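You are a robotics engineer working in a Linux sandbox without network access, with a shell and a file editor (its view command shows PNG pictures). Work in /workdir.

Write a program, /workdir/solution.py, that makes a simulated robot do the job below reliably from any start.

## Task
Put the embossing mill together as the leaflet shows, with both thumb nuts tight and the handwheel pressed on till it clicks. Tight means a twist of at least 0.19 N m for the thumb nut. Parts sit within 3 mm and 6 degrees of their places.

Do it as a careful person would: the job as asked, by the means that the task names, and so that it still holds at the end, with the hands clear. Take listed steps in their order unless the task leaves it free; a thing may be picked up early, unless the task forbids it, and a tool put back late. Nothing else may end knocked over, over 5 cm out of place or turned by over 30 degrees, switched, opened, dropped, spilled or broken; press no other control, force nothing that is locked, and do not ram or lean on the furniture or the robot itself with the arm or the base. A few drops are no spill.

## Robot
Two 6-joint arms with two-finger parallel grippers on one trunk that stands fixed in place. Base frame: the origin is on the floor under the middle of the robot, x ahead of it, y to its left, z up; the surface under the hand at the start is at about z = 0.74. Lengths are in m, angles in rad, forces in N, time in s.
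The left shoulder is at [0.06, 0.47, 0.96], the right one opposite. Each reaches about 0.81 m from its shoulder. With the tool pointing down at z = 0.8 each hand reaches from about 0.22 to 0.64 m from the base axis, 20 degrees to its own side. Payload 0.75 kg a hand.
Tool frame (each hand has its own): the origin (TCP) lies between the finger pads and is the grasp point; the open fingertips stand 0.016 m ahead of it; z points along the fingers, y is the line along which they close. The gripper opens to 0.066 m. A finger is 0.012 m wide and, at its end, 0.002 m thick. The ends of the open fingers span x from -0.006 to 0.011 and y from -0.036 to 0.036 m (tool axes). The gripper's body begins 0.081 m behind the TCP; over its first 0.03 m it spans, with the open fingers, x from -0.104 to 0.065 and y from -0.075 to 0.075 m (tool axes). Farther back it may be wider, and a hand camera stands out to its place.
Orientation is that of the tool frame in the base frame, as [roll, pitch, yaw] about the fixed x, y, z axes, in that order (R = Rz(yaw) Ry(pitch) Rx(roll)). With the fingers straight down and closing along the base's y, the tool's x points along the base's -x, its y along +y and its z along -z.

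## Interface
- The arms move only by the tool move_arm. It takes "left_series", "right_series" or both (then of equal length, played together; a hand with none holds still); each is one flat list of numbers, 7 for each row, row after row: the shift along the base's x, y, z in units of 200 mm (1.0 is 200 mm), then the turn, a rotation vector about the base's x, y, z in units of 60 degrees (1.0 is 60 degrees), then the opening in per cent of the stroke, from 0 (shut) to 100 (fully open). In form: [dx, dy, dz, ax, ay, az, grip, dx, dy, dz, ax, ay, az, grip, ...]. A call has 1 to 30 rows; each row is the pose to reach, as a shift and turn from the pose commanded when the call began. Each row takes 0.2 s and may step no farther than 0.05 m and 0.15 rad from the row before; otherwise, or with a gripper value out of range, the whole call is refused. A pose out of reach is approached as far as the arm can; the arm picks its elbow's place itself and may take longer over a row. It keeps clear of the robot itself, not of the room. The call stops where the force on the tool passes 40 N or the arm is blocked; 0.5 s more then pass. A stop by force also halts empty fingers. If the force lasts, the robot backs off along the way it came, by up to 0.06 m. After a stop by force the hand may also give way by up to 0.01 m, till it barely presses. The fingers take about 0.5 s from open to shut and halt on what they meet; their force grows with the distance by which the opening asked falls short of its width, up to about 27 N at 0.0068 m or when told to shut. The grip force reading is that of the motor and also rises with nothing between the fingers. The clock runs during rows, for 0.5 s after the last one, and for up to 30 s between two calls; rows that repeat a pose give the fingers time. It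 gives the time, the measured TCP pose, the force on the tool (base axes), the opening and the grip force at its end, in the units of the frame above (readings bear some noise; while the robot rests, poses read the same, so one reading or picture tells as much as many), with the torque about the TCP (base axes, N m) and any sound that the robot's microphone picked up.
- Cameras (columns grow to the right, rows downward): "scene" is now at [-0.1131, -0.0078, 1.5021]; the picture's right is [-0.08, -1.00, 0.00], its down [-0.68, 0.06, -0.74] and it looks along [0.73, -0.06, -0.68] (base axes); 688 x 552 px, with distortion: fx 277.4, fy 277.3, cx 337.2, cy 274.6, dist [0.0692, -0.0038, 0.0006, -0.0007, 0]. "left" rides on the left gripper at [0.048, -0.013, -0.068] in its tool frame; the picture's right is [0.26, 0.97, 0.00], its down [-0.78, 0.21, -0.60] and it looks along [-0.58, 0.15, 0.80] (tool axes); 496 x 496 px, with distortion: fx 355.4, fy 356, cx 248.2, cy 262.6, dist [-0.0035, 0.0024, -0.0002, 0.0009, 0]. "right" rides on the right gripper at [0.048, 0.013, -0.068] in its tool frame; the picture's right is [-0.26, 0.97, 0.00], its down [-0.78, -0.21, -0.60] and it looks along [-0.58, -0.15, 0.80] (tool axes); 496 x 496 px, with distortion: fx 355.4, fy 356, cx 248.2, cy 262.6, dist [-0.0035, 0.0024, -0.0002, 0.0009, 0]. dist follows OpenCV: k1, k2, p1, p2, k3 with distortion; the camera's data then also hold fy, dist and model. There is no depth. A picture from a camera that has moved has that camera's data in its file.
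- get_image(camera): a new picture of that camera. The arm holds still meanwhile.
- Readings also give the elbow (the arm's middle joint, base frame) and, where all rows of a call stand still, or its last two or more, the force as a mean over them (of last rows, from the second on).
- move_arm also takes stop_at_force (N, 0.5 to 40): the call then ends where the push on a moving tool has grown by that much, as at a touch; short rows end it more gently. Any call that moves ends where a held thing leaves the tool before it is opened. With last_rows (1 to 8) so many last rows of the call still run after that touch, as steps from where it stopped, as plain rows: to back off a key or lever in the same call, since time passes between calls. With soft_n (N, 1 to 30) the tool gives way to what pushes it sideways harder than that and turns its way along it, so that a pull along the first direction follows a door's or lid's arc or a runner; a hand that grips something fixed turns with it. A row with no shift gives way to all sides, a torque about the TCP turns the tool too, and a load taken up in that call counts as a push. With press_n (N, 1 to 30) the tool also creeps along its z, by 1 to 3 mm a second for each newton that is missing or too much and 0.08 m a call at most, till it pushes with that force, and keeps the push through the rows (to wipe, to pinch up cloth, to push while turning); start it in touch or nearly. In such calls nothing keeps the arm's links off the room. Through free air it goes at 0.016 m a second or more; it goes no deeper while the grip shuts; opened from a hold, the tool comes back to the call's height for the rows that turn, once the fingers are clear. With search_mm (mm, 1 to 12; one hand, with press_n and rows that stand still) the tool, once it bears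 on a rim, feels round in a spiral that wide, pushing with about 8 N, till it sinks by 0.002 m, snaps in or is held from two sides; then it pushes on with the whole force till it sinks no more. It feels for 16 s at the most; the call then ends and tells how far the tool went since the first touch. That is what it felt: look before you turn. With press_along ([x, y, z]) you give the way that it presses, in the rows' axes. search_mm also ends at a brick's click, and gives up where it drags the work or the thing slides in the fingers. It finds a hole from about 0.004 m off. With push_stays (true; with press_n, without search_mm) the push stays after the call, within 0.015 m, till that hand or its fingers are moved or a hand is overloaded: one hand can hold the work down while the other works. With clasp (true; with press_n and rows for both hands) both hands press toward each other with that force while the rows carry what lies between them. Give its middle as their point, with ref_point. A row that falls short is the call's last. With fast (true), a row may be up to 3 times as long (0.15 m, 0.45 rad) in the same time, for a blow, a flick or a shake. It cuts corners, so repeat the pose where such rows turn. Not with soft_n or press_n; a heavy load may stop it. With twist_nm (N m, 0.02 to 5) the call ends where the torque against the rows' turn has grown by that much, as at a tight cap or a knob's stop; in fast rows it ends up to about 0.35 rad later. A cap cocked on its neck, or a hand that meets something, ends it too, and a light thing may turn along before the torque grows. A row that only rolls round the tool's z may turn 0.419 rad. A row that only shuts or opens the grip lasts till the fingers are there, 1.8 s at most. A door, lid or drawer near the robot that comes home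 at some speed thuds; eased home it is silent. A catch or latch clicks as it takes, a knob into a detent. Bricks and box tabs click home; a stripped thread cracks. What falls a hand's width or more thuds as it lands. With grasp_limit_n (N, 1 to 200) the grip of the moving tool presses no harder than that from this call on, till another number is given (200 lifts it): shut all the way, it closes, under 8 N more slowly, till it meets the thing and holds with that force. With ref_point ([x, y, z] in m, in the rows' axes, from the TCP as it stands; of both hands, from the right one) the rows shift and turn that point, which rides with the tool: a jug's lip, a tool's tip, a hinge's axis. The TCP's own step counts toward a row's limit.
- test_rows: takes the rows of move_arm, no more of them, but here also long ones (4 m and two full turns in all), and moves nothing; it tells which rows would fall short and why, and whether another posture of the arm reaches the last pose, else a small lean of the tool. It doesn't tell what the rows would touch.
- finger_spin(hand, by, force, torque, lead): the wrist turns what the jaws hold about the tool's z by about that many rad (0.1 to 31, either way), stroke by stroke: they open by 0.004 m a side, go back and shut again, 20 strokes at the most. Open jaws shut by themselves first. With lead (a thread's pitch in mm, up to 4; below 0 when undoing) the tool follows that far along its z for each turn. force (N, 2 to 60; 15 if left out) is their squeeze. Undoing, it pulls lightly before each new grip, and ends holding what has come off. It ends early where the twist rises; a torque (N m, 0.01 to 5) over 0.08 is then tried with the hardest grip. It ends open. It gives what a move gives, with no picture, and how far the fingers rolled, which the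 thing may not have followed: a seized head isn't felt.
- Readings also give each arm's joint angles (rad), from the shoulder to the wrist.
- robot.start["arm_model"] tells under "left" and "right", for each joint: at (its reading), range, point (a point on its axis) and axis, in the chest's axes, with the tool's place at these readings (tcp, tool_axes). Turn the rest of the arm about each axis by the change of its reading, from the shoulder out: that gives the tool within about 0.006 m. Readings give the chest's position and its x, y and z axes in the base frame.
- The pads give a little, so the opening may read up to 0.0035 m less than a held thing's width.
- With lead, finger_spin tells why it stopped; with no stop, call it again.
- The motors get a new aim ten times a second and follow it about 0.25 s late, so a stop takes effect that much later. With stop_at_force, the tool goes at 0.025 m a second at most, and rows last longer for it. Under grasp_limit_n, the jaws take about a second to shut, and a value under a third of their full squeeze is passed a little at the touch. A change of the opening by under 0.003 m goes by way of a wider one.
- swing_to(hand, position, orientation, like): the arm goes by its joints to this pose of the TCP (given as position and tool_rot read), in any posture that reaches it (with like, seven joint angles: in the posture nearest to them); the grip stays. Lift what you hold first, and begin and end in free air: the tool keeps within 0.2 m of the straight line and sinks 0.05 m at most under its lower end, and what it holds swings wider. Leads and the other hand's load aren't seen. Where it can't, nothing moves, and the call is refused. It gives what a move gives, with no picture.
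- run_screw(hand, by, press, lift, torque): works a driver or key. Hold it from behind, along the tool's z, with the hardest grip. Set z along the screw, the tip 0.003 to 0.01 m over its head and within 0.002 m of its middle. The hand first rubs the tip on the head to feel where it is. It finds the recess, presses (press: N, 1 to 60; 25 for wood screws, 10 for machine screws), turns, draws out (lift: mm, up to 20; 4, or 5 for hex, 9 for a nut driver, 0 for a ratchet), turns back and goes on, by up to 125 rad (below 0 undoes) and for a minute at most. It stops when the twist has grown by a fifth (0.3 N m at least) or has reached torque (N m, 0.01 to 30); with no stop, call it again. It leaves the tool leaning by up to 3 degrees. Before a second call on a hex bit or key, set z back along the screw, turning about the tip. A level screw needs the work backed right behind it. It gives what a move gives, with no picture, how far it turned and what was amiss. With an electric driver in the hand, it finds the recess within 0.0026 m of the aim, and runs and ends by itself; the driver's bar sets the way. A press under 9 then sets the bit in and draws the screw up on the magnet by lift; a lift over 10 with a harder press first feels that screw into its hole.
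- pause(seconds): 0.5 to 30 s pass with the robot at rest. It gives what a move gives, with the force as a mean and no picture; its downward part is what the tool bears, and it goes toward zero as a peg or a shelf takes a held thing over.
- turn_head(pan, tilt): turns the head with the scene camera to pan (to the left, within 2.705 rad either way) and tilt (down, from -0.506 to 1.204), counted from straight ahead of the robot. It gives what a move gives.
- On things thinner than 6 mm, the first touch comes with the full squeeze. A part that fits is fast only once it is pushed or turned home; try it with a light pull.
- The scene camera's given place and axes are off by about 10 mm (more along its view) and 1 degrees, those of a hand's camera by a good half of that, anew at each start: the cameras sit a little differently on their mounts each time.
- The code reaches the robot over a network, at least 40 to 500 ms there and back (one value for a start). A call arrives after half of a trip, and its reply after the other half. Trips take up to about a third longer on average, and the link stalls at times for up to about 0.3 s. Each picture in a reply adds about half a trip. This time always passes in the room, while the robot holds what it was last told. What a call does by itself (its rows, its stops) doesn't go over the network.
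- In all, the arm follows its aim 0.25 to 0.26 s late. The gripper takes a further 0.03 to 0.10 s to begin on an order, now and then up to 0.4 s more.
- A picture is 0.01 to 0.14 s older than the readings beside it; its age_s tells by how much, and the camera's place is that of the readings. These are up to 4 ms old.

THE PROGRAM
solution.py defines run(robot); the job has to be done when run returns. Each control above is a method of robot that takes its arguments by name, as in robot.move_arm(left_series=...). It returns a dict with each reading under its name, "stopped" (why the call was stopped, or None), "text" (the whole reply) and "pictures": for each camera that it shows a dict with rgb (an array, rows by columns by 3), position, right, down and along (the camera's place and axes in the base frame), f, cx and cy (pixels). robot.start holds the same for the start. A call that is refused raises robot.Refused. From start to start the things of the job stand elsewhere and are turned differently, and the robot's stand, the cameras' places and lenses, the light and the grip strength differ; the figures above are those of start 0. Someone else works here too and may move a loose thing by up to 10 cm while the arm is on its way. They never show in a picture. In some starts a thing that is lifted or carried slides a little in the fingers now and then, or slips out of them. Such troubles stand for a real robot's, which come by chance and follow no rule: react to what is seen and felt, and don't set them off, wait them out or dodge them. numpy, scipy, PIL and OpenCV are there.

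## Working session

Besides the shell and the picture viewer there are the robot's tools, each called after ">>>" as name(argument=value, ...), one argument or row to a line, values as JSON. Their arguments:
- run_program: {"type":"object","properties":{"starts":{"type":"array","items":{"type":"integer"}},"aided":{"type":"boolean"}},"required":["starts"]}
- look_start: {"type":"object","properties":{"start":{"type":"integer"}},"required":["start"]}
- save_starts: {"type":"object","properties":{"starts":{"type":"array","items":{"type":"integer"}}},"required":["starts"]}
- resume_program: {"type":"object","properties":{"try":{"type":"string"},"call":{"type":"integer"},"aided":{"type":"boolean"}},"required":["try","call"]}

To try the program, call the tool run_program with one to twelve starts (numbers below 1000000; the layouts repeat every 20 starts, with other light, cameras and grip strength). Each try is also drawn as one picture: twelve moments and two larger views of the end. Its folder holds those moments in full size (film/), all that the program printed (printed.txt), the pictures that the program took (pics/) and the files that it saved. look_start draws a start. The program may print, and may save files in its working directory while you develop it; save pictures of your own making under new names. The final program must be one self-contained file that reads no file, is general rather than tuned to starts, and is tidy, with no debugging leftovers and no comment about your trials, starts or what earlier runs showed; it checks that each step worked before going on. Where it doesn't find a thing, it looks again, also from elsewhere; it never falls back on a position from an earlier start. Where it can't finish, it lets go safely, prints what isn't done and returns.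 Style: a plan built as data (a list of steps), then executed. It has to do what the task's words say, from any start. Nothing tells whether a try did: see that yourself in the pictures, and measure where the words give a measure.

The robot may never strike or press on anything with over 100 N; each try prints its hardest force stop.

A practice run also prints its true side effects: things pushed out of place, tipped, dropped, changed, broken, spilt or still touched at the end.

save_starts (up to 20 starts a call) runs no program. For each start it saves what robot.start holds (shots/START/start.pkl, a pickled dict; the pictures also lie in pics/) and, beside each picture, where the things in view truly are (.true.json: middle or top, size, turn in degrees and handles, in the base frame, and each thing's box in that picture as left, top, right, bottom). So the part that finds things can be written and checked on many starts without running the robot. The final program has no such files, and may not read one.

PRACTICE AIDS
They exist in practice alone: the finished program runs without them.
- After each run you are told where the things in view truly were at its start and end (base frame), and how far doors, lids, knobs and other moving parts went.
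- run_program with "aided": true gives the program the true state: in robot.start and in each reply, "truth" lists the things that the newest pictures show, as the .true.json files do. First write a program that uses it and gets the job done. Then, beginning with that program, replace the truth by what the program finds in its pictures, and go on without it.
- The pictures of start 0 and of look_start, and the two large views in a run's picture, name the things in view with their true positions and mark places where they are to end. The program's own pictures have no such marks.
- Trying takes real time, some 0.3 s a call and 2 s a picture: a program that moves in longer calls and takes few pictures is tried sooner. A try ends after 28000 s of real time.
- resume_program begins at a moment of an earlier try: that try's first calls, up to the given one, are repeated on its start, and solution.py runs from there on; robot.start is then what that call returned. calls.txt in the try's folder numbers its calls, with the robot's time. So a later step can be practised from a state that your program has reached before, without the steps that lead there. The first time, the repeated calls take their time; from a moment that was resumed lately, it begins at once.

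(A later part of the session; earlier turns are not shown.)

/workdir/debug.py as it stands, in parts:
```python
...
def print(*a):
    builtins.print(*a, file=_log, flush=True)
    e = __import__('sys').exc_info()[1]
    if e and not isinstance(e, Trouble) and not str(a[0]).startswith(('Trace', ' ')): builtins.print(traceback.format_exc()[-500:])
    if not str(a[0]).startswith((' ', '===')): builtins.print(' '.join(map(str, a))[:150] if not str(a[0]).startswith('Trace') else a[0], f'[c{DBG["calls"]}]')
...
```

```bash
cd /workdir && cat src/c_models.py
```

```text
# ---------------------------------------------------------------- the mill and the hand

GREEN, STEEL, BRONZE, BLACK, BRASS, WHITE, RED, FINGER, GUARD = range(1, 10)
SIGNS = (-1, 1)
TABLE = 740.0           # height of the work surface
HOUSING, POST, POST_TOP, STUD_TOP = 55.0, 22.0, 96.0, 116.0     # x of the housings, y of studs and dowels
PILLAR = (17.0, 50.0)
PAD = 3.4               # the middle of the finger pads, along the tool's x


def frame_shape():
    """The frame: x runs along the rollers to the handwheel's side, the studs stand at +y."""
    s = Shape(2.5)
    s.box((-74.3, 74.3), (-85.1, 85.1), (2.8, 13.9), GREEN)
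    for sx in SIGNS:
        x = sx * HOUSING
        xs = (x - 6.95, x + 6.95)
        s.box(xs, (-33.85, 33.85), (13.9, 35), GREEN)
        for sy in SIGNS:
            s.box(xs, (sy * 5.4, sy * 33.85), (35, 45), GREEN)
            s.box(xs, (sy * 10.4, sy * 33.85), (45, 93), GREEN, top=(xs, (sy * 10.4, sy * 31.15)))
            s.box(xs, (sy * 10.4, sy * 31.15), (93, POST_TOP), GREEN, top=(xs, (sy * 12.3, sy * 31)))
            pillar = np.array([sx * PILLAR[0], sy * PILLAR[1], 0])
            s.lathe(pillar, EZ, [(13.9, 8.1), (48, 8.1)], GREEN)
            s.lathe(pillar, EZ, [(48, 2.9), (52, 2.9), (54, 1.6)], STEEL)
        s.lathe(np.array([x, -POST, 0]), EZ, [(POST_TOP, 2.9), (102.5, 2.9), (105, 1.6)], STEEL)
        s.lathe(np.array([x, POST, 0]), EZ, [(POST_TOP, 2.9), (115, 2.9), (STUD_TOP, 2.2)], STEEL)
    return s.done()


def slider_shape(height, stuff):
    """The four flanges with which a bearing or a block rides on its housing."""
    s = Shape()
    for sx in SIGNS:
        for sy in SIGNS:
            xs, ys = (sx * 7.35, sx * 10.25), (sy * 7.6, sy * 14.95)
            s.box(xs, ys, (3, height), stuff)
            s.box((sx * 9, sx * 10.25), ys, (0, 3), stuff, top=(xs, ys))
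    return s


def bearing_shape():
    s, xs = slider_shape(27, BRONZE), (-7.35, 7.35)
    s.box(xs, (-9.95, 9.95), (0, 22), BRONZE)
    for sy in SIGNS:
        s.box(xs, (sy * 5.3, sy * 9.95), (22, 25), BRONZE)
        s.box(xs, (sy * 5.3, sy * 9.95), (25, 27), BRONZE, top=(xs, (sy * 7, sy * 9.95)))
    return s.done()


def block_shape():
    s, xs = slider_shape(23.2, BLACK), (-7.35, 7.35)
    s.box(xs, (-9.95, 9.95), (5.3, 23.2), BLACK)
    for sy in SIGNS:
        s.box(xs, (sy * 5.3, sy * 9.95), (1, 5.3), BLACK)
    return s.done()


def plate_shape(x, y, corner, holes, radius, stuff, bevel=0.0):
    s, faces = Shape(), []
    for z, less in ((0, 0), (8, bevel)):
        a, b = x - less, y - less
        half = [(a, b - corner), (a - corner, b), (corner - a, b), (-a, b - corner)]
        faces.append([(sign * u, sign * v, z) for sign in SIGNS for u, v in half])
        for hole in holes:
            s.circle((*hole, z), EZ, radius + less, mark=True)
    s.loft(*faces, stuff)
    return s.done()


def nut_shape():
    s = Shape(1.2)
    s.lathe(np.zeros(3), EZ, [(0, 7), (4, 7), (4, 12.1), (15, 12.1)], BRASS)
    for z, radius in ((0, 7), (0, 3.7), (15, 3.2)):
        s.circle((0, 0, z), EZ, radius, mark=True)
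    return s.done()


def roller_shape(stuff, radius, long_end):
    s = Shape(1.5)
    s.lathe(np.zeros(3), EX, [(-42.5, radius), (42.5, radius)], stuff)
    collar, short = [(42.5, 7), (46, 7), (47, 6), (47, 5)], [(63.4, 5), (64, 4.4)]
    s.lathe(np.zeros(3), -EX, collar + short, STEEL)
    s.lathe(np.zeros(3), EX, collar + ([(68, 5), (68, 4), (81.2, 4), (84, 2.5)] if long_end else short), STEEL)
    return s.done()


def wheel_shape():
    """The handwheel: its hub's face is at x = 0."""
    s = Shape()
    s.lathe(np.zeros(3), EX, [(0, 9.55), (5.2, 9.55), (5.2, 25.85), (21.4, 25.85)], RED)
    for radius in (4.1, 9.55):
        s.circle((0, 0, 0), EX, radius, mark=True)
    return s.done()


@cache
def finger_shape(width, margin=0.0):
    """Both fingers at an opening, in the tool frame; with a margin they only serve to mask the view."""
    s = Shape(1.5)
    for side in SIGNS:
        def section(z, x0, x1, y0, y1):
            ys = side * (width / 2 + y0 - margin), side * (width / 2 + y1 + margin)
            return np.array([(x0 - margin, ys[0], z), (x1 + margin, ys[0], z),
                             (x1 + margin, ys[1], z), (x0 - margin, ys[1], z)])
        tip, waist = section(16 + margin, -1.6, 8.4, 0.15, 1.85), section(-35, -19.5, 18.7, 4.95, 23.75)
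        knuckle, root = section(-45, -23, 26, 5.5, 26), section(-81, -23, 20, 8, 27)
        s.loft(tip, waist, GUARD if margin else FINGER, edges=False)
        s.loft(waist, knuckle, GUARD, edges=False)
        s.loft(knuckle, root, GUARD, edges=False)
        for i in range(4):
            s.line(tip[i - 1], tip[i])
            s.line(tip[i], tip[i] + 0.85 * (waist[i] - tip[i]))
    return s.done()


@cache
def hand_shape(width):
    """The whole hand, for keeping it clear of things."""
    s, fingers = Shape(4.0), finger_shape(width)
    for corners in fingers.corners:
        s.loft(corners[:4], corners[4:], GUARD)
    s.box((-26, 26), (-75, 75), (-112, -81), GUARD)
    s.box((-60, 30), (-40, 40), (-200, -108), GUARD)
    s.box((-104, -56), (-23, 23), (-140, -86), GUARD)
    s.box((26, 65), (-25, 25), (-90, -65), GUARD)
    return s.done()


@dataclass(eq=False)
class Kind:
    """A kind of part.  Its origin is at the middle of its foot, or on its axis."""
    name: str
    shape: Shape
    stuff: int
    twins: list                 # turns that leave the part looking and working the same
    rests: list                 # the ways in which it can lie on a level surface, the handiest first
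    grips: list = ()            # (tool pose in the part's frame, opening when shut on it, cost)
    turning: list = ()          # further grips, for turning a part over that has fallen
    steady: float = 18.0        # let go at this tilt, it still tips back into its rest
    axis: np.ndarray = None     # the axis of a round part
    holes: np.ndarray = None    # the line from one hole of a plate to the other
    flip: np.ndarray = None     # a turn that leaves the part looking much the same, though it is not

    def __post_init__(self):
        self.corners = np.concatenate(self.shape.corners)
        self.body = [c for c, stuff in zip(self.shape.corners, self.shape.stuff) if stuff == self.stuff]
        body = np.concatenate(self.body)
        self.middle = (body.min(0) + body.max(0)) / 2

    @cached_property
    def lying(self):
        """All the ways in which it can lie, at every twelve degrees."""
        ways = []
        for T in (turn(EZ, yaw) @ rest for rest in self.rests for yaw in range(0, 360, 12)):
            if all(self.apart(T, U) > 2 for U in ways):
                ways.append(T)
        return ways

    def apart(self, T, U):
        """By how many degrees two poses differ."""
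        return np.degrees(np.linalg.norm(rotvec(inv(self.nearest(T, U)) @ U)))

    def foot(self, T):
        return apply(T, self.corners)[:, 2].min()

    def nearest(self, T, wanted):
        """Of the poses that mean the same as T, the one that is turned most like wanted."""
        best = max((T @ twin for twin in self.twins), key=lambda U: np.trace(U[:3, :3].T @ wanted[:3, :3]))
        if self.axis is not None:
            best = best @ turn(self.axis, np.degrees(rotvec(inv(best) @ wanted) @ self.axis))
        return best


def grip(point, closing, lean=0.0, depth=0.0):
    """The tool coming from above, with a point of the part between the fingertips, depth behind their ends."""
    down = pose(axes=np.array([np.cross(closing, -EZ), closing, -EZ]).T)
    return shift(*point) @ down @ turn(EY, lean) @ shift(-PAD, 0, depth - 16)


def about(point, axis, degrees):
    return shift(*point) @ turn(axis, degrees) @ shift(*-np.array(point))


SAME = np.eye(4)
HALF_TURN = [SAME, turn(EZ, 180)]
SPINS = range(0, 360, 10)
ON_ANY_FACE = [SAME, turn(EX, 90), turn(EY, 90), turn(EX, 180)]
LEANS = (0, -10, 10, -20, 20, -30, 30)
SLANTS = (35, 45, 55, 70, 90, 110, 125, 135, 145)


def slider_grips(z):
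    return [(grip((0, y, z), EX, lean), 20.2, abs(lean) / 10 + (y > 0)) for y in (-11.3, 11.3) for lean in LEANS]


def slider_turning(height):
    return [(grip(side * point + (height / 2 + 4 * np.cos(np.radians(lean))) * EZ, closing, side * lean), width, 3)
            for point, closing, width in ((-9 * EY, EX, 20.2), (5.5 * EX, EY, 29.6))
            for side in SIGNS for lean in (0, 20, *SLANTS, 160, 180)]


def nut_turning():
    return [(grip((0, 0, 9), EX, side * lean, 3 * np.sin(np.radians(lean))), 23.5, 3)
            for side in SIGNS for lean in SLANTS]


def roller_grips():
    return [(grip((x, 0, 0), side * EY, lean, 4), 30.8, abs(lean) / 15 + abs(x) / 3)
            for x in (0, -8, 8) for side in SIGNS for lean in (0, -10, 10, -15, 15, -30, 30)]


FRAME = Kind('mill frame', frame_shape(), GREEN, [SAME], [SAME])
RUBBER_ROLLER = Kind('rubber roller', roller_shape(BLACK, 15.93, False), BLACK,
                     [turn(EX, a) @ half for a in SPINS for half in HALF_TURN], [SAME], roller_grips(), axis=EX)
BRASS_ROLLER = Kind('brass roller', roller_shape(BRASS, 16.1, True), BRASS,
                    [turn(EX, a) for a in SPINS], [SAME], roller_grips(), axis=EX, flip=turn(EZ, 180))
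BEARING = Kind('bronze bearing', bearing_shape(), BRONZE, HALF_TURN, ON_ANY_FACE, slider_grips(18),
               slider_turning(27), flip=about((0, 0, 13.5), EX, 180))
BLOCK = Kind('pressure block', block_shape(), BLACK, HALF_TURN, ON_ANY_FACE, slider_grips(16),
             slider_turning(23.2), flip=about((0, 0, 11.6), EX, 180))
BAR = Kind('clamp bar', plate_shape(7.9, 32, 2, [(0, -POST), (0, POST)], 3.25, STEEL, 0.3), STEEL,
           HALF_TURN, [SAME, turn(EY, 25)],
           [(grip((0, y, 2.5), side * EX, lean), 15.5, abs(lean) / 10 + abs(y - 11) / 2)
            for y in (11, 2, 20) for side in SIGNS for lean in LEANS],
           [(grip((0, 0, 5), EX, lean), 15.5, 5) for lean in (*LEANS, 40, -40)], holes=2 * POST * EY)
NUT = Kind('thumb nut', nut_shape(), BRASS, [turn(EZ, a) for a in SPINS], [turn(EY, a) for a in (0, 90, 180, 38)],
           [(grip((0, 0, 5), EX, lean), 23.5, abs(lean) / 10) for lean in (0, -10, 10, -20, 20, -30, 30, -40, 40)],
           nut_turning(), axis=EZ, flip=about((0, 0, 9.5), EX, 180))
FEED_TABLE = Kind('feed table', plate_shape(29, 28, 1.6, [(-PILLAR[0], 0), (PILLAR[0], 0)], 3.1, WHITE), WHITE,
                  HALF_TURN, [SAME], [(grip((0, y, 2.5), EX, lean), 57.7, abs(lean) / 10 + abs(y))
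                                      for y in (0, -5, 5) for lean in range(-25, 26, 5)],
                  [(grip((0, 0, 4), closing, lean), width, 5) for closing, width in ((EX, 57.7), (EY, 55.7))
                   for lean in (*LEANS, 40, -40)], holes=2 * PILLAR[0] * EX)
WHEEL = Kind('handwheel', wheel_shape(), RED, [turn(EX, a) for a in SPINS], [turn(EY, a) for a in (0, 90, -90, -72)],
             [(grip((13.3, 0, 0), -EY, lean, 7), 50.3, abs(lean) / 15) for lean in LEANS],
             [(grip((13.3, 0, 0), side * EY, way * lean, 2.5), 50.3, 3)
              for side in SIGNS for way in SIGNS for lean in (40, 45, 60, 75, 90)],
             steady=8, axis=EX, flip=about((13.3, 0, 0), EZ, 180))
```

```bash
cd /workdir && cat src/f_arm.py
```

```text
# ---------------------------------------------------------------- the arms

SHOULDERS = {'left': np.array([60.0, 470.0, 960.0]), 'right': np.array([60.0, -470.0, 960.0])}
UPPER_ARM, FOREARM, HAND = np.array([59.6, 0.0, 300.0]), 300.0, 199.8
LOWER = np.array([-2.9, -1.7, 0.5, -2.2, 0.3, -2.97])       # the joint ranges that are used
UPPER = np.array([2.9, 1.18, 3.0, 2.2, 2.13, 2.97])
MOUNTS = {'left': pose((47.7, -12.4, -68.2), rotation((-0.5439, -0.4185, 1.264))),
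          'right': pose((47.6, 12.7, -67.1), rotation((-0.4483, -0.5822, 1.7591)))}
DOWN = turn(EY, 180)
STROKE = 66.0
SKY = TABLE + 140       # above this height the hands travel freely
DECK = (202, 818)       # the robot's own deck, with a margin: its front edge and its height


class Trouble(Exception):
    """Something did not go as meant, and has to be tried anew."""


class Lost(Trouble):
    """A part is not where it was put, so that its step has to begin again."""


def about_y(a):
    return np.array([[np.cos(a), 0, np.sin(a)], [0, 1, 0], [-np.sin(a), 0, np.cos(a)]])


def about_z(a):
    return np.array([[np.cos(a), -np.sin(a), 0], [np.sin(a), np.cos(a), 0], [0, 0, 1]])


def forward(side, q):
    upper = about_z(q[0]) @ about_y(q[1])
    fore = upper @ about_y(q[2])
    axes = fore @ about_z(q[3]) @ about_y(q[4]) @ about_z(q[5])
    return pose(SHOULDERS[side] + upper @ UPPER_ARM + FOREARM * fore[:, 2] + HAND * axes[:, 2], axes)


def inverse(side, T):
    wrist = T[:3, 3] - HAND * T[:3, 2] - SHOULDERS[side]
    upper, crook = np.linalg.norm(UPPER_ARM), np.arctan2(UPPER_ARM[0], UPPER_ARM[2])
    bend = np.arccos(np.clip((wrist @ wrist - upper ** 2 - FOREARM ** 2) / (2 * upper * FOREARM), -1, 1))
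    pan = np.arctan2(wrist[1], wrist[0])
    lift = (np.arctan2(np.hypot(*wrist[:2]), wrist[2])
            - np.arctan2(FOREARM * np.sin(bend), upper + FOREARM * np.cos(bend)))
    M = (about_z(pan) @ about_y(lift + bend)).T @ T[:3, :3]
    return np.array([pan, lift - crook, bend + crook, np.arctan2(M[1, 2], M[0, 2]),
                     np.arccos(np.clip(M[2, 2], -1, 1)), np.arctan2(M[2, 1], -M[2, 0])])


def jacobian(side, q):
    T = forward(side, q)
    return np.array([difference(forward(side, q + 1e-5 * e), T) for e in np.eye(6)]).T * 1e5


class Arm:
    """One arm.  Joint angles are as read; the true ones differ by the offsets.

    A joint comes to rest sag beyond its command, and trails it by up to its friction band.
    """

    BAND = np.array([2, 14, 4.5, 2.5, 2.5, 3]) * 1e-3

    def __init__(self, robot, side):
        self.robot, self.side = robot, side
        self.signs = np.array([-1, 1, 1, -1, 1, -1]) if side == 'left' else np.ones(6)
        self.offsets, self.mount, self.white = np.zeros(6), MOUNTS[side], None
        self.sag, self.slack = np.array([0, 0.02, 0.01, 0, 0, 0]), np.zeros(6)
        self.opening = self.gripped = STROKE    # the opening asked for, and the one at which the fingers last shut
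        self.held, self.hold = None, None       # the thing in the hand, and its pose in the tool frame
        self.mishaps = []                       # the tool's poses at which something went wrong
        self.clicks = 0                         # how often something was heard to click home
        self.read(robot.start)
        self.command, self.adrift = self.joints - self.sag, True

    def read(self, reply):
        q = np.delete(reply[self.side + '_joint angles'], 2) * self.signs
        J = jacobian(self.side, q)[:3]
        miss = np.array(reply[self.side + '_position']) * 1000 - forward(self.side, q)[:3, 3]
        self.joints = q + J.T @ np.linalg.solve(J @ J.T + 1e4 * np.eye(3), miss)
        self.width = reply[self.side + '_grip_width'] * 1000
        self.force = np.array(reply[self.side + '_contact_force'])
        self.reply = reply

    def at(self, q):
        return forward(self.side, q + self.offsets)

    @property
    def tool(self):
        return self.at(self.joints)

    def solve(self, T):
        return inverse(self.side, T) - self.offsets

    def strain(self, T):
        """What a pose costs: nothing in mid range, and infinitely much out of reach."""
        q = self.solve(T)
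        margin = np.minimum(q - LOWER, UPPER - q)
        if margin.min() < 0 or q[2] + self.offsets[2] < LOWER[2]:
            return np.inf
        return float((np.maximum(0, 1 - margin / [0.3, 0.2, 0.45, 1.5, 0.5, 0.4]) ** 2).sum() * 4)

    def meets_deck(self, T):
        points = apply(forward(self.side, self.solve(T)), np.concatenate(hand_shape(round(STROKE)).corners))
        return (points[:, ::2] < DECK).all(1).any()

    def misgiving(self, T):
        """What it costs that a pose is much like one that has led to trouble."""
        return sum(8 * np.exp(-np.sum((difference(T, U) / np.repeat((8, 0.3), 3)) ** 2)) for U in self.mishaps)

    def picture(self):
        data = self.robot.get_image(camera=self.side)['pictures'][self.side]
        fingers = [(finger_shape(round(self.width, 1), 0.8), self.tool)]
        return Picture(data, self.tool @ self.mount, fingers, self.white)

    # -- moving

    def rows(self, commands):
        start = forward(self.side, self.command)
        twists = [difference(forward(self.side, q), start) for q in commands]
        return [float(v) for t in twists for v in (*t[:3] / 200, *t[3:] / np.radians(60), 100 * self.opening / STROKE)]

    def answered(self, reply, command):
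        self.read(reply)
        self.command = command
        self.clicks += any(word in line for line in reply['text'].splitlines() if line.startswith('heard')
                           for word in ('snap', 'click'))
        if reply['stopped'] or 'out of reach' in reply['text']:
            self.give_up(reply['stopped'] or 'the pose is out of reach')

    def give_up(self, why):
        """Ends a move after which the robot's commanded pose is not known."""
        self.command, self.slack, self.adrift = self.joints - self.sag, np.zeros(6), True
        raise Trouble(f'the {self.side} arm: {why}')

    def send(self, commands, **options):
        jump = difference(forward(self.side, commands[0]), forward(self.side, self.command))
        count = 1 + int(max(np.linalg.norm(jump[:3]) / 35, np.linalg.norm(jump[3:]) / 0.11))
        commands = [self.command + (commands[0] - self.command) * i / count for i in range(1, count)] + commands
        for first in range(0, len(commands), 24):
            some = commands[first:first + 24]
            self.answered(self.robot.move_arm(**{self.side + '_series': self.rows(some)}, **options), some[-1])

    def commands(self, path, stride):
        """Commands that lead through the joint path, in steps that make up for sag and friction."""
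        q, commands = self.joints, []
        for target in path:
            turned = np.abs(target - q) @ [1, 1, 1, 1, 1, 1]
            between = [self.at(q + t * (target - q)) for t in np.linspace(0, 1, 2 + int(turned / 0.3))]
            steps = np.array([difference(A, B) for A, B in zip(between[1:], between)])
            count = int(np.ceil(len(steps) * max(np.linalg.norm(steps[:, :3], axis=1).max() / stride,
                                                 np.linalg.norm(steps[:, 3:], axis=1).max() / 0.09, 1e-3)))
            for i in range(1, count + 1):
                self.slack = np.clip(self.slack + 14 * (target - q) / count, -0.9 * self.BAND, 0.9 * self.BAND)
                commands.append(q + (target - q) * i / count - self.sag + self.slack)
            q = target
        return commands

    def follow(self, path, stride=28.0, free=True):
        """Runs through a joint path.  In free air the outcome also corrects the sag."""
        before = path[-2] if len(path) > 1 else self.joints
        commands = self.commands(path, stride)
        self.send(commands + commands[-1:] * (1 + (len(commands) > 4)))
        if free and (self.force[2] > 14 or np.linalg.norm(self.force) > 21):
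            raise Trouble(f'the {self.side} hand bears on something')
        if free and np.linalg.norm((self.at(path[-1]) - self.tool)[:3, 3]) > 28:
            self.give_up('it has not come where it was sent')
        if free and self.force[2] < 6:
            moved, lead = self.joints - before, self.command - self.joints
            sliding = moved * np.sign(path[-1] - before) > 0.002 + self.BAND / 2
            self.slack = np.where(sliding, np.sign(moved) * self.BAND, np.clip(lead + self.sag, -self.BAND, self.BAND))
            self.sag = np.clip(self.slack - lead, -0.08, 0.08)

    def line(self, T, start=None):
        """The joint path of a straight move."""
        start = self.tool if start is None else start
        twist = difference(T, start)
        count = 1 + int(np.linalg.norm(twist[:3]) / 15)
        path = [self.solve(nudged(start, twist * i / count)) for i in range(1, count + 1)]
        if any(q[2] + self.offsets[2] < 0.3 or (q < LOWER - 0.2).any() or (q > UPPER + 0.07).any() for q in path):
            raise Trouble(f'the {self.side} arm cannot reach that far')
        return path

    def move(self, T, stride=20.0, free=True):
        self.follow(self.line(T), stride, free)

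    def lowest(self, T, width=STROKE):
        points = [apply(T, np.concatenate(hand_shape(round(width)).corners))]
        if self.held:
            points.append(apply(T @ self.hold, self.held.kind.corners))
        return np.concatenate(points)[:, 2].min()

    def raised(self, T):
        """The pose lifted to travelling height, and drawn toward the shoulder if reach calls for it."""
        T = shift(z=max(0, SKY - self.lowest(T))) @ T
        inward = unit((SHOULDERS[self.side] - T[:3, 3]) * [1, 1, 0])
        for _ in range(30):
            if self.solve(T)[2] + min(self.offsets[2], 0) >= LOWER[2]:
                break
            T = shift(*5 * inward) @ T
        return T

    def travel(self, T):
        """Goes to a pose by way of the free air above the bench."""
        if self.adrift:
            self.anchor()
        self.follow([self.solve(U) for U in (self.raised(self.tool), self.raised(T), T)])

    def anchor(self):
        """Rises into free air and sets the robot's commanded pose outright, so that rows count from a known one."""
        self.follow([self.solve(self.raised(shift(z=10) @ self.tool))], free=False)
        T = forward(self.side, self.joints - self.sag)
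        command = inverse(self.side, T)
        reply = self.robot.swing_to(hand=self.side, position=(T[:3, 3] / 1000).tolist(),
                                    orientation=Rotation.from_matrix(T[:3, :3]).as_euler('xyz').tolist(),
                                    like=np.insert(command * self.signs, 2, 0).tolist())
        self.answered(reply, command)
        self.slack, self.adrift = np.zeros(6), False

    def settle(self, T, tolerance=0.4, loose=EZ, tries=5):
        """Brings the tool to a near pose in small steps; along the loose direction it may be farther off."""
        weight = np.zeros((6, 6))
        weight[:3, :3], weight[3:, 3:] = np.eye(3) - 0.72 * np.outer(loose, loose), 35 * np.eye(3)
        for _ in range(tries):
            miss = weight @ difference(T, self.tool)
            if np.linalg.norm(miss) < tolerance:
                break
            if np.linalg.norm(miss) > 2.5:
                self.move(T, stride=8.0)
                continue
            J = weight @ jacobian(self.side, self.joints + self.offsets)
            step = np.linalg.solve(J.T @ J + np.diag((1800 * self.BAND) ** 2 * 10), J.T @ miss)
            self.follow([self.joints + step * (np.abs(step) > 0.0003)])

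    def push(self, vector):
        """Shifts the command, whether the tool can follow or not."""
        self.send([inverse(self.side, shift(*vector) @ forward(self.side, self.command))])

    def creep(self, T, tolerance):
        """Shifts the command step by step, till the tool has come to a near place."""
        for _ in range(8):
            miss = (T - self.tool)[:3, 3]
            if np.linalg.norm(miss) > tolerance:
                self.push(0.7 * miss / max(1, np.linalg.norm(miss) / 3))

    def roll(self, angle):
        """Turns the hand about the line between its pads, till the last joint stands at that angle."""
        start, change = forward(self.side, self.command), angle - self.command[5]
        count = 1 + int(abs(change) / 0.4)
        rows = [float(v) for i in [*range(1, count + 1), count]
                for v in (0, 0, 0, *start[:3, 2] * change * i / count / np.radians(60), 100 * self.opening / STROKE)]
        reply = self.robot.move_arm(**{self.side + '_series': rows}, ref_point=(PAD * start[:3, 0] / 1000).tolist())
        self.answered(reply, inverse(self.side, start @ about(PAD * EX, EZ, np.degrees(change))))

    @property
    def twist(self):
        """The torque with which the tool turns things about its axis, in N m."""
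        return -np.array(self.reply[self.side + '_wrist_torque']) @ self.tool[:3, 2]

    def relax(self):
        """Stops pushing: commands the place where the arm is."""
        self.slack = np.zeros(6)
        count = 2 + int(np.abs(self.joints - self.sag - self.command).max() / 0.02)
        self.send([self.command + t * (self.joints - self.sag - self.command) for t in np.linspace(0, 1, count)[1:]])

    def open(self, width=STROKE):
        self.opening = min(width, STROKE)
        self.send([self.command])

    def shut(self, limit=200):
        self.opening = 0.0
        self.send([self.command], grasp_limit_n=limit)
        self.gripped = self.width
```

```bash
cd /workdir && ls runs/044_start61 runs/044_start61/film && ls runs/044_start61/pics | tail -5 && grep -n "left the tool" runs/044_start61/calls.txt | head; tail -5 runs/044_start61/calls.txt; cat mk.py; cat v.py
```

```text
runs/044_start61:
calls.txt
film
film.png
pics
printed.txt
solution.py

runs/044_start61/film:
00_0s.png
01_57s.png
02_142s.png
03_205s.png
04_317s.png
05_487s.png
06_746s.png
07_971s.png
08_1197s.png
09_1400s.png
10_1738s.png
11_2110s.png
976_left.png
983_left.json
983_left.png
997_left.json
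997_left.png
1160 2097.6 s get_image
1161 2103.5 s move_arm
1162 2104.3 s swing_to
1163 2105.2 s move_arm
1164 2109.7 s move_arm
# usage: mk.py final | mk.py [steps like 0-9,12] [run first] [exp.py]
import sys,glob,pickle,zlib,base64
src=''.join(open(f).read() for f in sorted(glob.glob('/workdir/src/*.py')))
a=sys.argv[1:]
if a[:1]!=['final']:
    exp=a.pop() if a and a[-1].endswith('.py') else None
    todo=[i for r in (a[0] if a else '0-99').split(',') for i in range(int(r.split('-')[0]),int(r.split('-')[-1])+1)]; saved=None
    if len(a)>1:
        d=glob.glob(f'/workdir/runs/{a[1]}*')[0]; s=pickle.load(open(d+'/dbg.pkl','rb'))['states'][int(a[2])]
        saved=base64.b64encode(zlib.compress(pickle.dumps(s))).decode(); print('resume',d,'call',s['calls'])
    if exp: src+=open('/workdir/'+exp).read()+f'\nPLAN[{todo[-1]}].actions=(experiment,)\n'
    src+=open('/workdir/debug.py').read()+f'\nRESUME={(todo,saved)!r}\n'
compile(src,'s','exec'); open('/workdir/solution.py','w').write(src)
# viewer: python3 v.py RUN pic[:half] ...   (draws last fits of each kind)
from dev import *
KINDS=[FRAME, RUBBER_ROLLER, BRASS_ROLLER, BEARING, BLOCK, BAR, NUT, FEED_TABLE, WHEEL]
BY={k.name:k for k in KINDS}
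def dbg(run): return pickle.load(open(sorted(glob.glob(f'/workdir/runs/{run}*'))[0]+'/dbg.pkl','rb'))
def pic(D,n):
    p=D['pics'][n]; data=dict(p['data'],rgb=cv2.imdecode(p['png'],1))
    P=Picture(data,p['camera'],[(finger_shape(round(p['width'],1),0.8),p['tool'])],p['white']); P.number=n
    return P
def draw(D,n,half=248,size=496,c=None,dots=True):
    P=pic(D,n); pts=[]; txt=f'P{n}'
    best={}
    for f in D['fits']:
        if f['pic']==n and f['name'] in BY and f['score']>best.get(f['name'],dict(score=-1))['score']: best[f['name']]=f
    for name,f in best.items():
        e=Edges(P,BY[name].shape,f['pose'],[(BY[k].shape,T) for k,T in f['others'] if k in BY])
        if len(e.points) and dots: pts.append((P.project(apply(f['pose'],e.points)),(0,255,255) if name==FRAME.name else (255,0,255)))
        txt+=f' {name.split()[-1]} {f["score"]:.2f}'
    if c is None and half<248: c=P.project(apply(D['pics'][n]['tool'],(3,0,20)))
    return zoom(P.rgb,c,half,size,0.7,pts,txt)
if __name__=='__main__':
    D=dbg(sys.argv[1]); ims=[]
    for a in sys.argv[2:]:
        dots=not a.endswith('n'); a=a.rstrip('n').split(':')
        ims.append(draw(D,int(a[0]),int(a[1]) if len(a)>1 else 248,496 if len(sys.argv)>4 else 700,dots=dots))
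    mont(ims,min(3,len(ims)) if len(ims)!=4 else 2)
def restore(s):
    class R: start=pickle.load(open('/workdir/shots/0/start.pkl','rb'))
    b=Bench(R,[s.kind for s in PLAN if s.kind])
    for a, d in zip(b.arms, s['arms']): a.__dict__.update(d)
    b.busy = [b.arms[i] for i in s['busy']]; b.frame = Thing(FRAME, s['frame']); b.loose = [Thing(KINDS[k], T) for k, T in s['loose']]
    [b.add(KINDS[k], T) for k, T in s['seats']]; b.sightings = [(b.arms[x[0]],) + x[1:] for x in s['sightings']]; b.__dict__.update(s['rest'])
    return b
```

```bash
cd /workdir && mkdir -p pics && python3 - <<'E'
import cv2,glob,re,numpy as np
fs=sorted(glob.glob('runs/044_start61/pics/*.png'),key=lambda f:int(re.findall(r'/(\d+)_',f)[-1]))
print([f.split('/')[-1] for f in fs[-45:]])
sel=[f for f in fs if 995<=int(re.findall(r'/(\d+)_',f)[-1])<=1045]
print(sel)
ims=[]
for f in sel[:12]:
    im=cv2.imread(f); im=cv2.resize(im,(400,400)); cv2.putText(im,f.split('/')[-1],(5,20),0,0.6,(0,0,255),2); ims.append(im)
while len(ims)%4: ims.append(np.zeros_like(ims[0]))
cv2.imwrite('pics/m.png',np.vstack([np.hstack(ims[i:i+4]) for i in range(0,len(ims),4)]))
E
sed -n 995,1030p runs/044_start61/calls.txt
```

```text
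['1092_right.png', '1094_right.png', '1096_right.png', '1098_right.png', '1102_right.png', '1105_right.png', '1107_right.png', '1112_left.png', '1114_left.png', '1120_right.png', '1122_right.png', '1124_right.png', '1126_right.png', '1130_right.png', '1133_right.png', '1135_right.png', '1139_left.png', '1141_left.png', '1148_right.png', '1150_right.png', '1152_right.png', '1154_right.png', '1158_right.png', '1161_right.png', '1163_right.png', '1167_left.png', '1169_left.png', '1176_right.png', '1178_right.png', '1180_right.png', '1182_right.png', '1186_right.png', '1189_right.png', '1191_right.png', '1195_left.png', '1197_left.png', '1203_right.png', '1205_right.png', '1208_right.png', '1210_right.png', '1214_right.png', '1217_right.png', '1219_right.png', '1223_left.png', '1225_left.png']
['runs/044_start61/pics/997_left.png', 'runs/044_start61/pics/1002_left.png', 'runs/044_start61/pics/1006_left.png', 'runs/044_start61/pics/1008_left.png', 'runs/044_start61/pics/1018_left.png', 'runs/044_start61/pics/1028_right.png', 'runs/044_start61/pics/1030_right.png', 'runs/044_start61/pics/1032_right.png', 'runs/044_start61/pics/1035_right.png', 'runs/044_start61/pics/1038_right.png', 'runs/044_start61/pics/1040_right.png', 'runs/044_start61/pics/1042_right.png']
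995 1583.3 s move_arm
996 1583.4 s get_image
997 1589.0 s move_arm
998 1589.2 s get_image
999 1591.3 s move_arm
1000 1592.2 s swing_to
1001 1593.1 s move_arm
1002 1597.6 s move_arm
1003 1601.2 s move_arm
1004 1601.4 s get_image
1005 1607.2 s move_arm
1006 1607.3 s get_image
1007 1609.8 s move_arm
1008 1609.9 s get_image
1009 1612.1 s move_arm
1010 1612.3 s get_image
1011 1617.8 s move_arm
1012 1623.3 s move_arm
1013 1624.6 s move_arm
1014 1624.7 s get_image
1015 1640.4 s move_arm
1016 1642.7 s move_arm
1017 1642.8 s get_image
1018 1648.6 s move_arm
1019 1648.8 s get_image
1020 1655.1 s move_arm
1021 1656.0 s move_arm
1022 1659.9 s move_arm
1023 1660.0 s get_image
1024 1666.0 s move_arm
1025 1666.1 s get_image
1026 1668.5 s move_arm
1027 1669.4 s swing_to
1028 1670.3 s move_arm
1029 1674.7 s move_arm
1030 1678.4 s move_arm
```

View /workdir/pics/m.png

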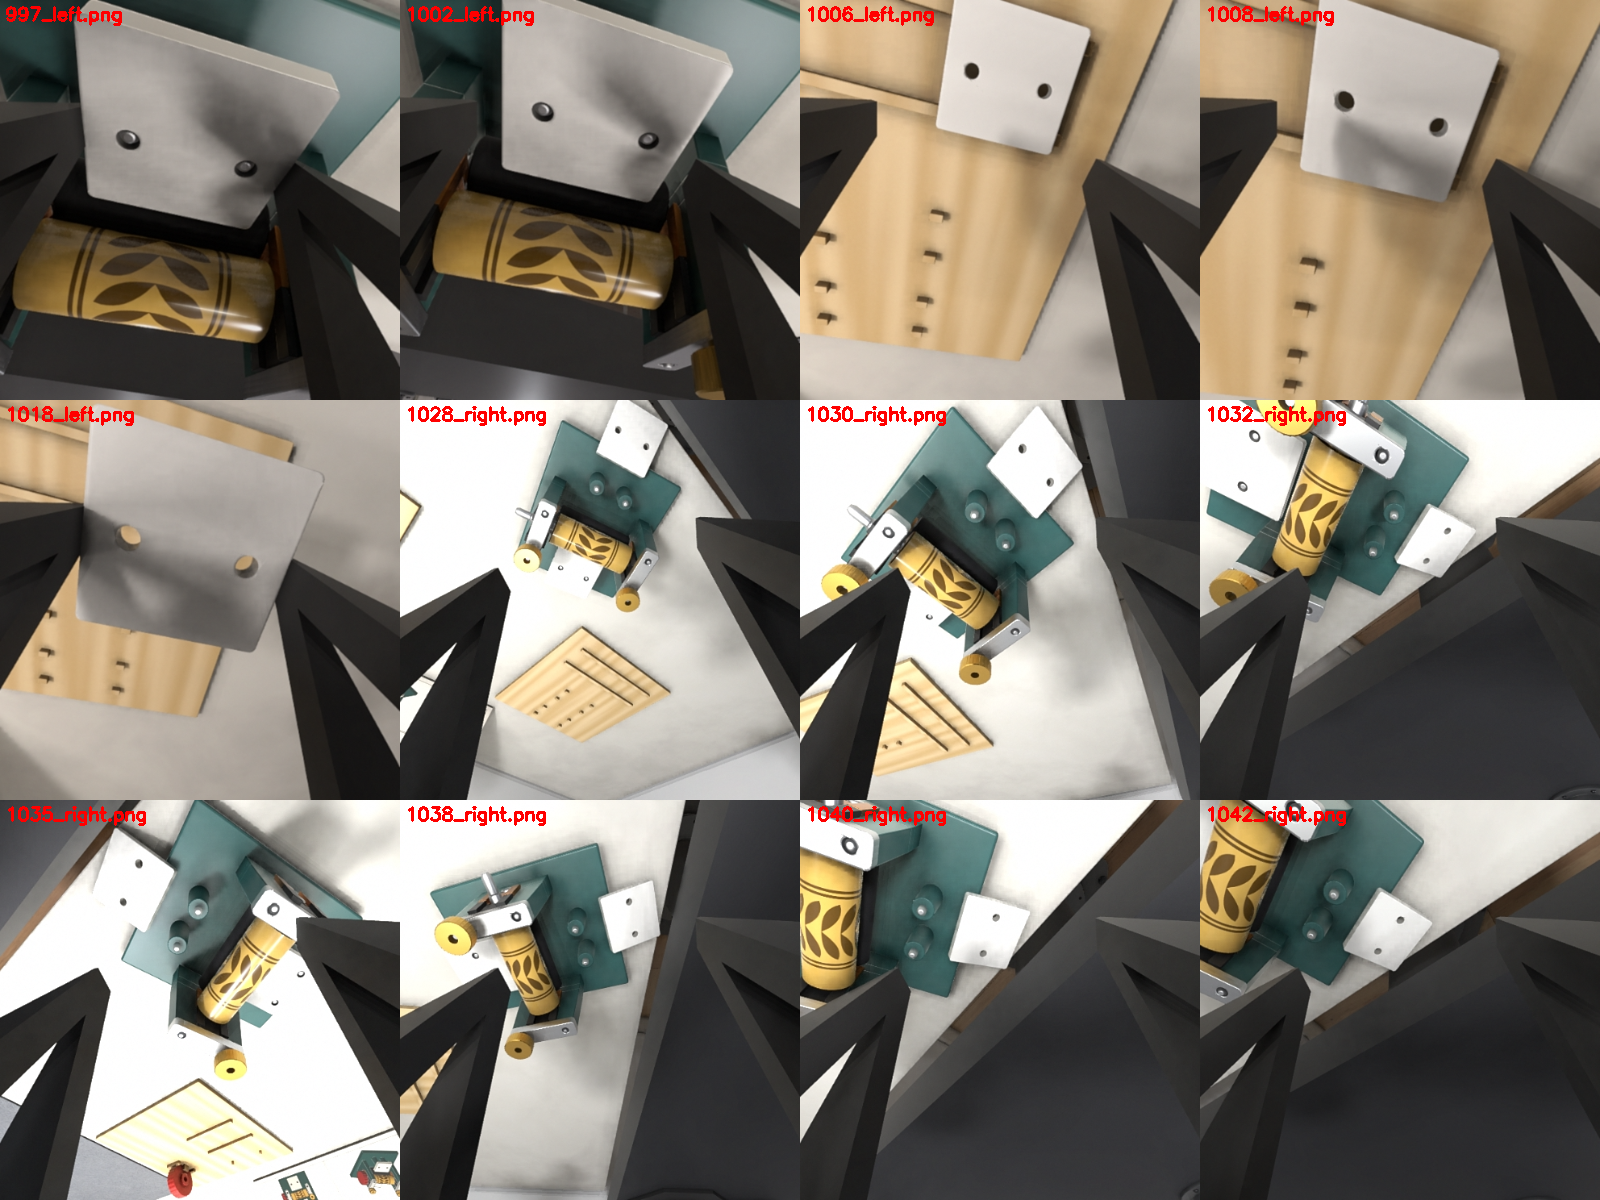

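```bash
cd /workdir && cat dev.py | head -40 && cat t21.py && cat runs/044_start61/pics/1038_right.json && cat debug.py
```

```text
import pickle,json,glob,sys,time
def load_src(*names):
    for f in sorted(glob.glob('/workdir/src/*.py')):
        if not names or f.split('/')[-1][0] in names: exec(compile(open(f).read(),f,'exec'),globals())
load_src()
np.set_printoptions(precision=2,suppress=True,linewidth=170)
def logs(run): return pickle.load(open(glob.glob(f'/workdir/runs/{run}*')[0]+'/log.pkl','rb'))
def mont(ims,cols=3,size=None,out='/workdir/pics/m.png'):
    if size: ims=[cv2.resize(i,(size,size),interpolation=cv2.INTER_CUBIC if size>i.shape[0] else cv2.INTER_AREA) for i in ims]
    ims=list(ims)
    while len(ims)%cols: ims.append(ims[0]*0)
    cv2.imwrite(out,np.vstack([np.hstack(ims[i:i+cols]) for i in range(0,len(ims),cols)]))
def zoom(rgb,c=None,half=248,size=600,gamma=0.7,pts=(),text=''):
    c=np.array([247.5,247.5] if c is None else c); k=size/(2*half)
    M=np.array([[k,0,size/2-k*c[0]],[0,k,size/2-k*c[1]]])
    im=cv2.warpAffine(np.ascontiguousarray(rgb[:,:,::-1]),M,(size,size),flags=cv2.INTER_CUBIC)
    im=(255*(im/255.)**gamma).astype(np.uint8)
    for P,col in pts:
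        for p in np.array(P).reshape(-1,2):
            q=M[:,:2]@p+M[:,2]
            if np.isfinite(q).all() and abs(q).max()<5000: cv2.circle(im,(int(q[0]*16),int(q[1]*16)),14,col,-1,cv2.LINE_AA,4)
    if text: cv2.putText(im,text,(5,18),0,0.55,(0,0,255),2)
    return im
from v import *
D=dbg('036_start15'); rng=np.random.default_rng(int(sys.argv[1]))
steps=[int(x) for x in sys.argv[3].split(',')] if len(sys.argv)>3 else range(2,15)
for n in range(int(sys.argv[2])):
    F=shift(325+rng.uniform(-16,16),-10+rng.uniform(-16,16),TABLE)@turn(EZ,rng.uniform(-90,-50))
    offs=[rng.normal([0,-5,13,0,0,0],[15,4,8,42,33,35])/1000 for _ in range(2)]
    moves=[shift(rng.uniform(-12,12),rng.uniform(-30,30))for _ in range(2)]
    out=f'{F[:2,3].round()} {heading(F):.0f}:'; t0=time.time()
    for i in steps:
        b=restore(D['states'][i]); b.frame.pose=F; step=PLAN[i]
        for a,o in zip(b.arms,offs): a.offsets=o; a.mishaps=[]
        for t in b.loose: t.pose=moves[int(t.pose[1,3]>0)]@t.pose
        s=''
        for hop in range(4):
            things=[t for t in b.loose if t.kind is step.kind]
            r=best_route(b,things,target_site(b,step))
            if r is None: s+='FAIL'; break
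            thing,ch,direct=r; s+=ch.arm.side[0]
            if direct: s+='%.0f'%ch.cost; break
            T=ch.tools[1]@inv(ch.grip); thing.pose=T; s+='(%d,%d)'%tuple(T[:2,3].round())
        out+=f' {i}:{s}'
    print(out,'%.0fs'%(time.time()-t0),flush=True)
{"position": [0.2605, -0.1633, 1.0458], "right": [-0.9952, -0.0972, -0.0125], "down": [-0.0882, 0.8326, 0.5467], "along": [-0.0428, 0.5452, -0.8372], "f": 355.4, "cx": 248.2, "cy": 262.6, "fy": 356.0, "dist": [-0.0035, 0.0024, -0.0002, 0.0009, 0], "model": "radial", "age_s": 0.015}

# ======== development appendix
import pickle, time, traceback, base64, zlib
np.set_printoptions(precision=2, suppress=True, linewidth=200)
KINDS = [FRAME, RUBBER_ROLLER, BRASS_ROLLER, BEARING, BLOCK, BAR, NUT, FEED_TABLE, WHEEL]
DBG = dict(log=[], calls=0, pics=[], fits=[], states={}, t0=time.time())
import builtins
_log = open('log.txt', 'w')
def print(*a):
    builtins.print(*a, file=_log, flush=True)
    e = __import__('sys').exc_info()[1]
    if e and not isinstance(e, Trouble) and not str(a[0]).startswith(('Trace', ' ')): builtins.print(traceback.format_exc()[-500:])
    if not str(a[0]).startswith((' ', '===')): builtins.print(' '.join(map(str, a))[:150] if not str(a[0]).startswith('Trace') else a[0], f'[c{DBG["calls"]}]')
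def _name(shape): return next((k.name for k in KINDS if k.shape is shape), 'fingers' if FINGER in shape.stuff else 'mill frame')
def _deg(t): return t * np.r_[1, 1, 1, [57.3] * 3]
class Spy:
    def __init__(s, r): s._r = r; s.start = r.start; s.Refused = r.Refused
    def __getattr__(s, name):
        def f(**kw):
            out = getattr(s._r, name)(**kw); DBG['calls'] += 1
            extra = [l for l in out['text'].split('\n') if not l.startswith(('t:', 'left_', 'right_', 'chest', 'head', 'left j', 'right j'))]
            extra = [l for l in extra if not l.startswith('stop')]
            if name != 'get_image' and (extra or out.get('stopped')): print('   reply', name, extra, out.get('stopped'))
            return out
        return f
_picture = Arm.picture
def picture(self):
    p = _picture(self); p.number = len(DBG['pics'])
    DBG['pics'].append(dict(side=self.side, camera=p.camera, tool=self.tool, width=self.width, white=self.white, call=DBG['calls'], joints=self.joints,
        data=dict(f=p.focal[0], fy=p.focal[1], cx=p.centre[0], cy=p.centre[1], dist=p.dist), png=cv2.imencode('.png', p.rgb)[1]))
    print(f'  P{p.number} {self.side} call {DBG["calls"]} tool {self.tool[:3,3]} w {self.width:.1f}')
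    return p
Arm.picture = picture
_fit = fit
def fit(picture, shape, prior, cov, others=(), keep=5):
    f = _fit(picture, shape, prior, cov, others, keep)
    DBG['fits'].append(dict(pic=picture.number, name=_name(shape), prior=prior, cov=cov, others=[(_name(s), T) for s, T in others], pose=f.pose, score=f.score))
    if traceback.extract_stack()[-2].name not in ('find', 'right_way_round', 'fit_all'):
        print(f'    fit {_name(shape)} {f.score:.2f} e{f.evidence:.0f} d{_deg(difference(f.pose, prior))} sd{_deg(np.sqrt(np.diag(f.cov)))}')
    return f
_follow = Arm.follow
def follow(self, path, stride=28.0, free=True):
    _follow(self, path, stride, free)
    print(f'      mv{"" if free else " contact"} {self.side[0]} c{DBG["calls"]} err {_deg(difference(self.tool, self.at(path[-1])))} F {self.reply[self.side + "_contact_force"]} w {self.width:.1f}')
Arm.follow = follow
def wrap(cls, name, after):
    old = getattr(cls, name)
    def f(self, *a, **k):
        r = old(self, *a, **k); after(self, *a); return r
    setattr(cls, name, f)
wrap(Insertion, 'look', lambda s: print(f'   => along {s.offset:.2f} ({s.misfit[0].max():.1f}) aside {s.misfit[1]:.2f} off {_deg(difference(inv(s.frame) @ s.arm.tool @ s.arm.hold, s.seat))}'))
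wrap(Arm, 'answered', lambda s, *a: DBG['log'].append((DBG['calls'], s.side, s.joints, s.command, s.reply[s.side + '_contact_force'], s.reply[s.side + '_wrist_torque'], s.held and s.held.kind.name)))
wrap(Arm, 'push', lambda s, v: print(f'      push {v} c{DBG["calls"]} tool {s.tool[:3,3]} F {s.reply[s.side + "_contact_force"]}'))
wrap(Insertion, 'push', lambda s, *a: print(f'      push    at {(inv(s.frame @ s.step.seat) @ s.arm.tool @ s.arm.hold)[:3,3]}'))
_feel = Insertion.feel_in
def feel_in(s, *a):
    c = DBG['calls']; r = _feel(s, *a); print(f'   feel_in {a} {r} in {DBG["calls"] - c} steps, F {s.arm.force}'); return r
Insertion.feel_in = feel_in
wrap(Bench, 'adjust', lambda s: print('   offsets', s.arms[0].offsets * 1000, s.arms[1].offsets * 1000, s.stands[-1]))
_survey, _examine = Bench.survey, Bench.examine
def survey(s, kinds, *a):
    c = DBG['calls']; _survey(s, kinds, *a)
    if DBG['calls'] > c: print('   loose', DBG['calls'] - c, 'calls', [(t.kind.name, *np.round(t.middle).astype(int).tolist(), round(heading(t.pose))) for t in s.loose if t.kind in kinds])
def examine(s, t, *a):
    r = _examine(s, t, *a); print(f'   examine {t.kind.name} {r} at {t.middle} up {t.pose[2, :3]}'); return r
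Bench.survey, Bench.examine = survey, examine
_fit_all = fit_all
def fit_all(*a):
    f = _fit_all(*a); print(f'   fit_all {f.score:.2f}'); return f
wrap(Bench, 'calibrate_camera', lambda s, arm: print('   mount', _deg(difference(arm.mount, MOUNTS[arm.side])), arm.white))
wrap(Arm, 'shut', lambda s, *a: print('   shut', s.width, s.reply[s.side + '_grasp_force']))
wrap(Arm, 'roll', lambda s, *a: print(f'      roll c{DBG["calls"]} q6 {s.joints[5]:.3f} twist {s.twist:.2f} F {s.reply[s.side + "_contact_force"]} w {s.width:.1f} t {s.reply["t"]}'))
_inspect = Insertion.inspect
def inspect(s):
    r = _inspect(s); print(f'   inspect {s.left_at:.1f} ({r:.1f}) score {DBG["fits"][-1]["score"]:.2f} frame {s.frame[:2,3]} {heading(s.frame):.1f}'); return r
Insertion.inspect = inspect
_pick = pick
def pick(bench, thing, choice):
    print(f' pick {thing.kind.name} at {thing.middle} by {choice.arm.side} cost {choice.cost:.1f} grip {choice.grip[:3,3]} leans {[round(angle(T[:3,2],-EZ)) for T in choice.tools]}')
    return _pick(bench, thing, choice)
def _state(b):
    arms = [{k: v for k, v in a.__dict__.items() if k not in ('robot', 'reply', 'held', 'force')} for a in b.arms]
    rest = {k: v for k, v in b.__dict__.items() if k not in ('robot', 'arms', 'busy', 'frame', 'loose', 'seats', 'sightings', 'built', 'insertion', 'due')}
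    return dict(arms=arms, busy=[b.arms.index(a) for a in b.busy], frame=b.frame and b.frame.pose, loose=[(KINDS.index(t.kind), t.pose) for t in b.loose],
                seats=[(KINDS.index(k), T) for k, T in b.seats], sightings=[(b.arms.index(s[0]),) + s[1:] for s in b.sightings], rest=rest)
_run, _init = run, Bench.__init__
def run(robot):
    todo, saved = RESUME
    def init(b, r, parts):
        _init(b, r, parts)
        if saved:
            s = pickle.loads(zlib.decompress(base64.b64decode(saved))); DBG['calls'] = s['calls']
            for a, d in zip(b.arms, s['arms']): a.__dict__.update(d); a.read(r.start); a.command = a.joints - a.sag; a.adrift = True
            b.busy = [b.arms[i] for i in s['busy']]; b.frame = Thing(FRAME, s['frame']); b.loose = [Thing(KINDS[k], T) for k, T in s['loose']]
            [b.add(KINDS[k], T) for k, T in s['seats']]; b.sightings = [(b.arms[x[0]],) + x[1:] for x in s['sightings']]; b.__dict__.update(s['rest'])
    Bench.__init__ = init
    
    old = carry_out
    def wrapped_step(b, step):
        i = next(k for k, s in enumerate(PLAN) if s is step)
        if i not in DBG['states']: DBG['states'][i] = pickle.loads(pickle.dumps(dict(_state(b), calls=DBG['calls'])))
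        if i not in todo: return True
        print(f'=== step {i} {step.title}: call {DBG["calls"]}, t {b.arms[0].reply["t"]}, {time.time() - DBG["t0"]:.0f} s real, {time.process_time():.0f} s cpu')
        ok = old(b, step)
        if ok: DBG['states'][i + 1] = pickle.loads(pickle.dumps(dict(_state(b), calls=DBG['calls'])))
        return ok
    globals()['carry_out'] = wrapped_step
    try:
        _run(Spy(robot))
    except Exception:
        print('Trace' + traceback.format_exc()[-900:])
    pickle.dump(DBG, open('dbg.pkl', 'wb'))
    print(f'END {DBG["calls"]} calls, {len(DBG["pics"])} pictures, {time.time() - DBG["t0"]:.0f} s real, {time.process_time():.0f} s cpu')
```

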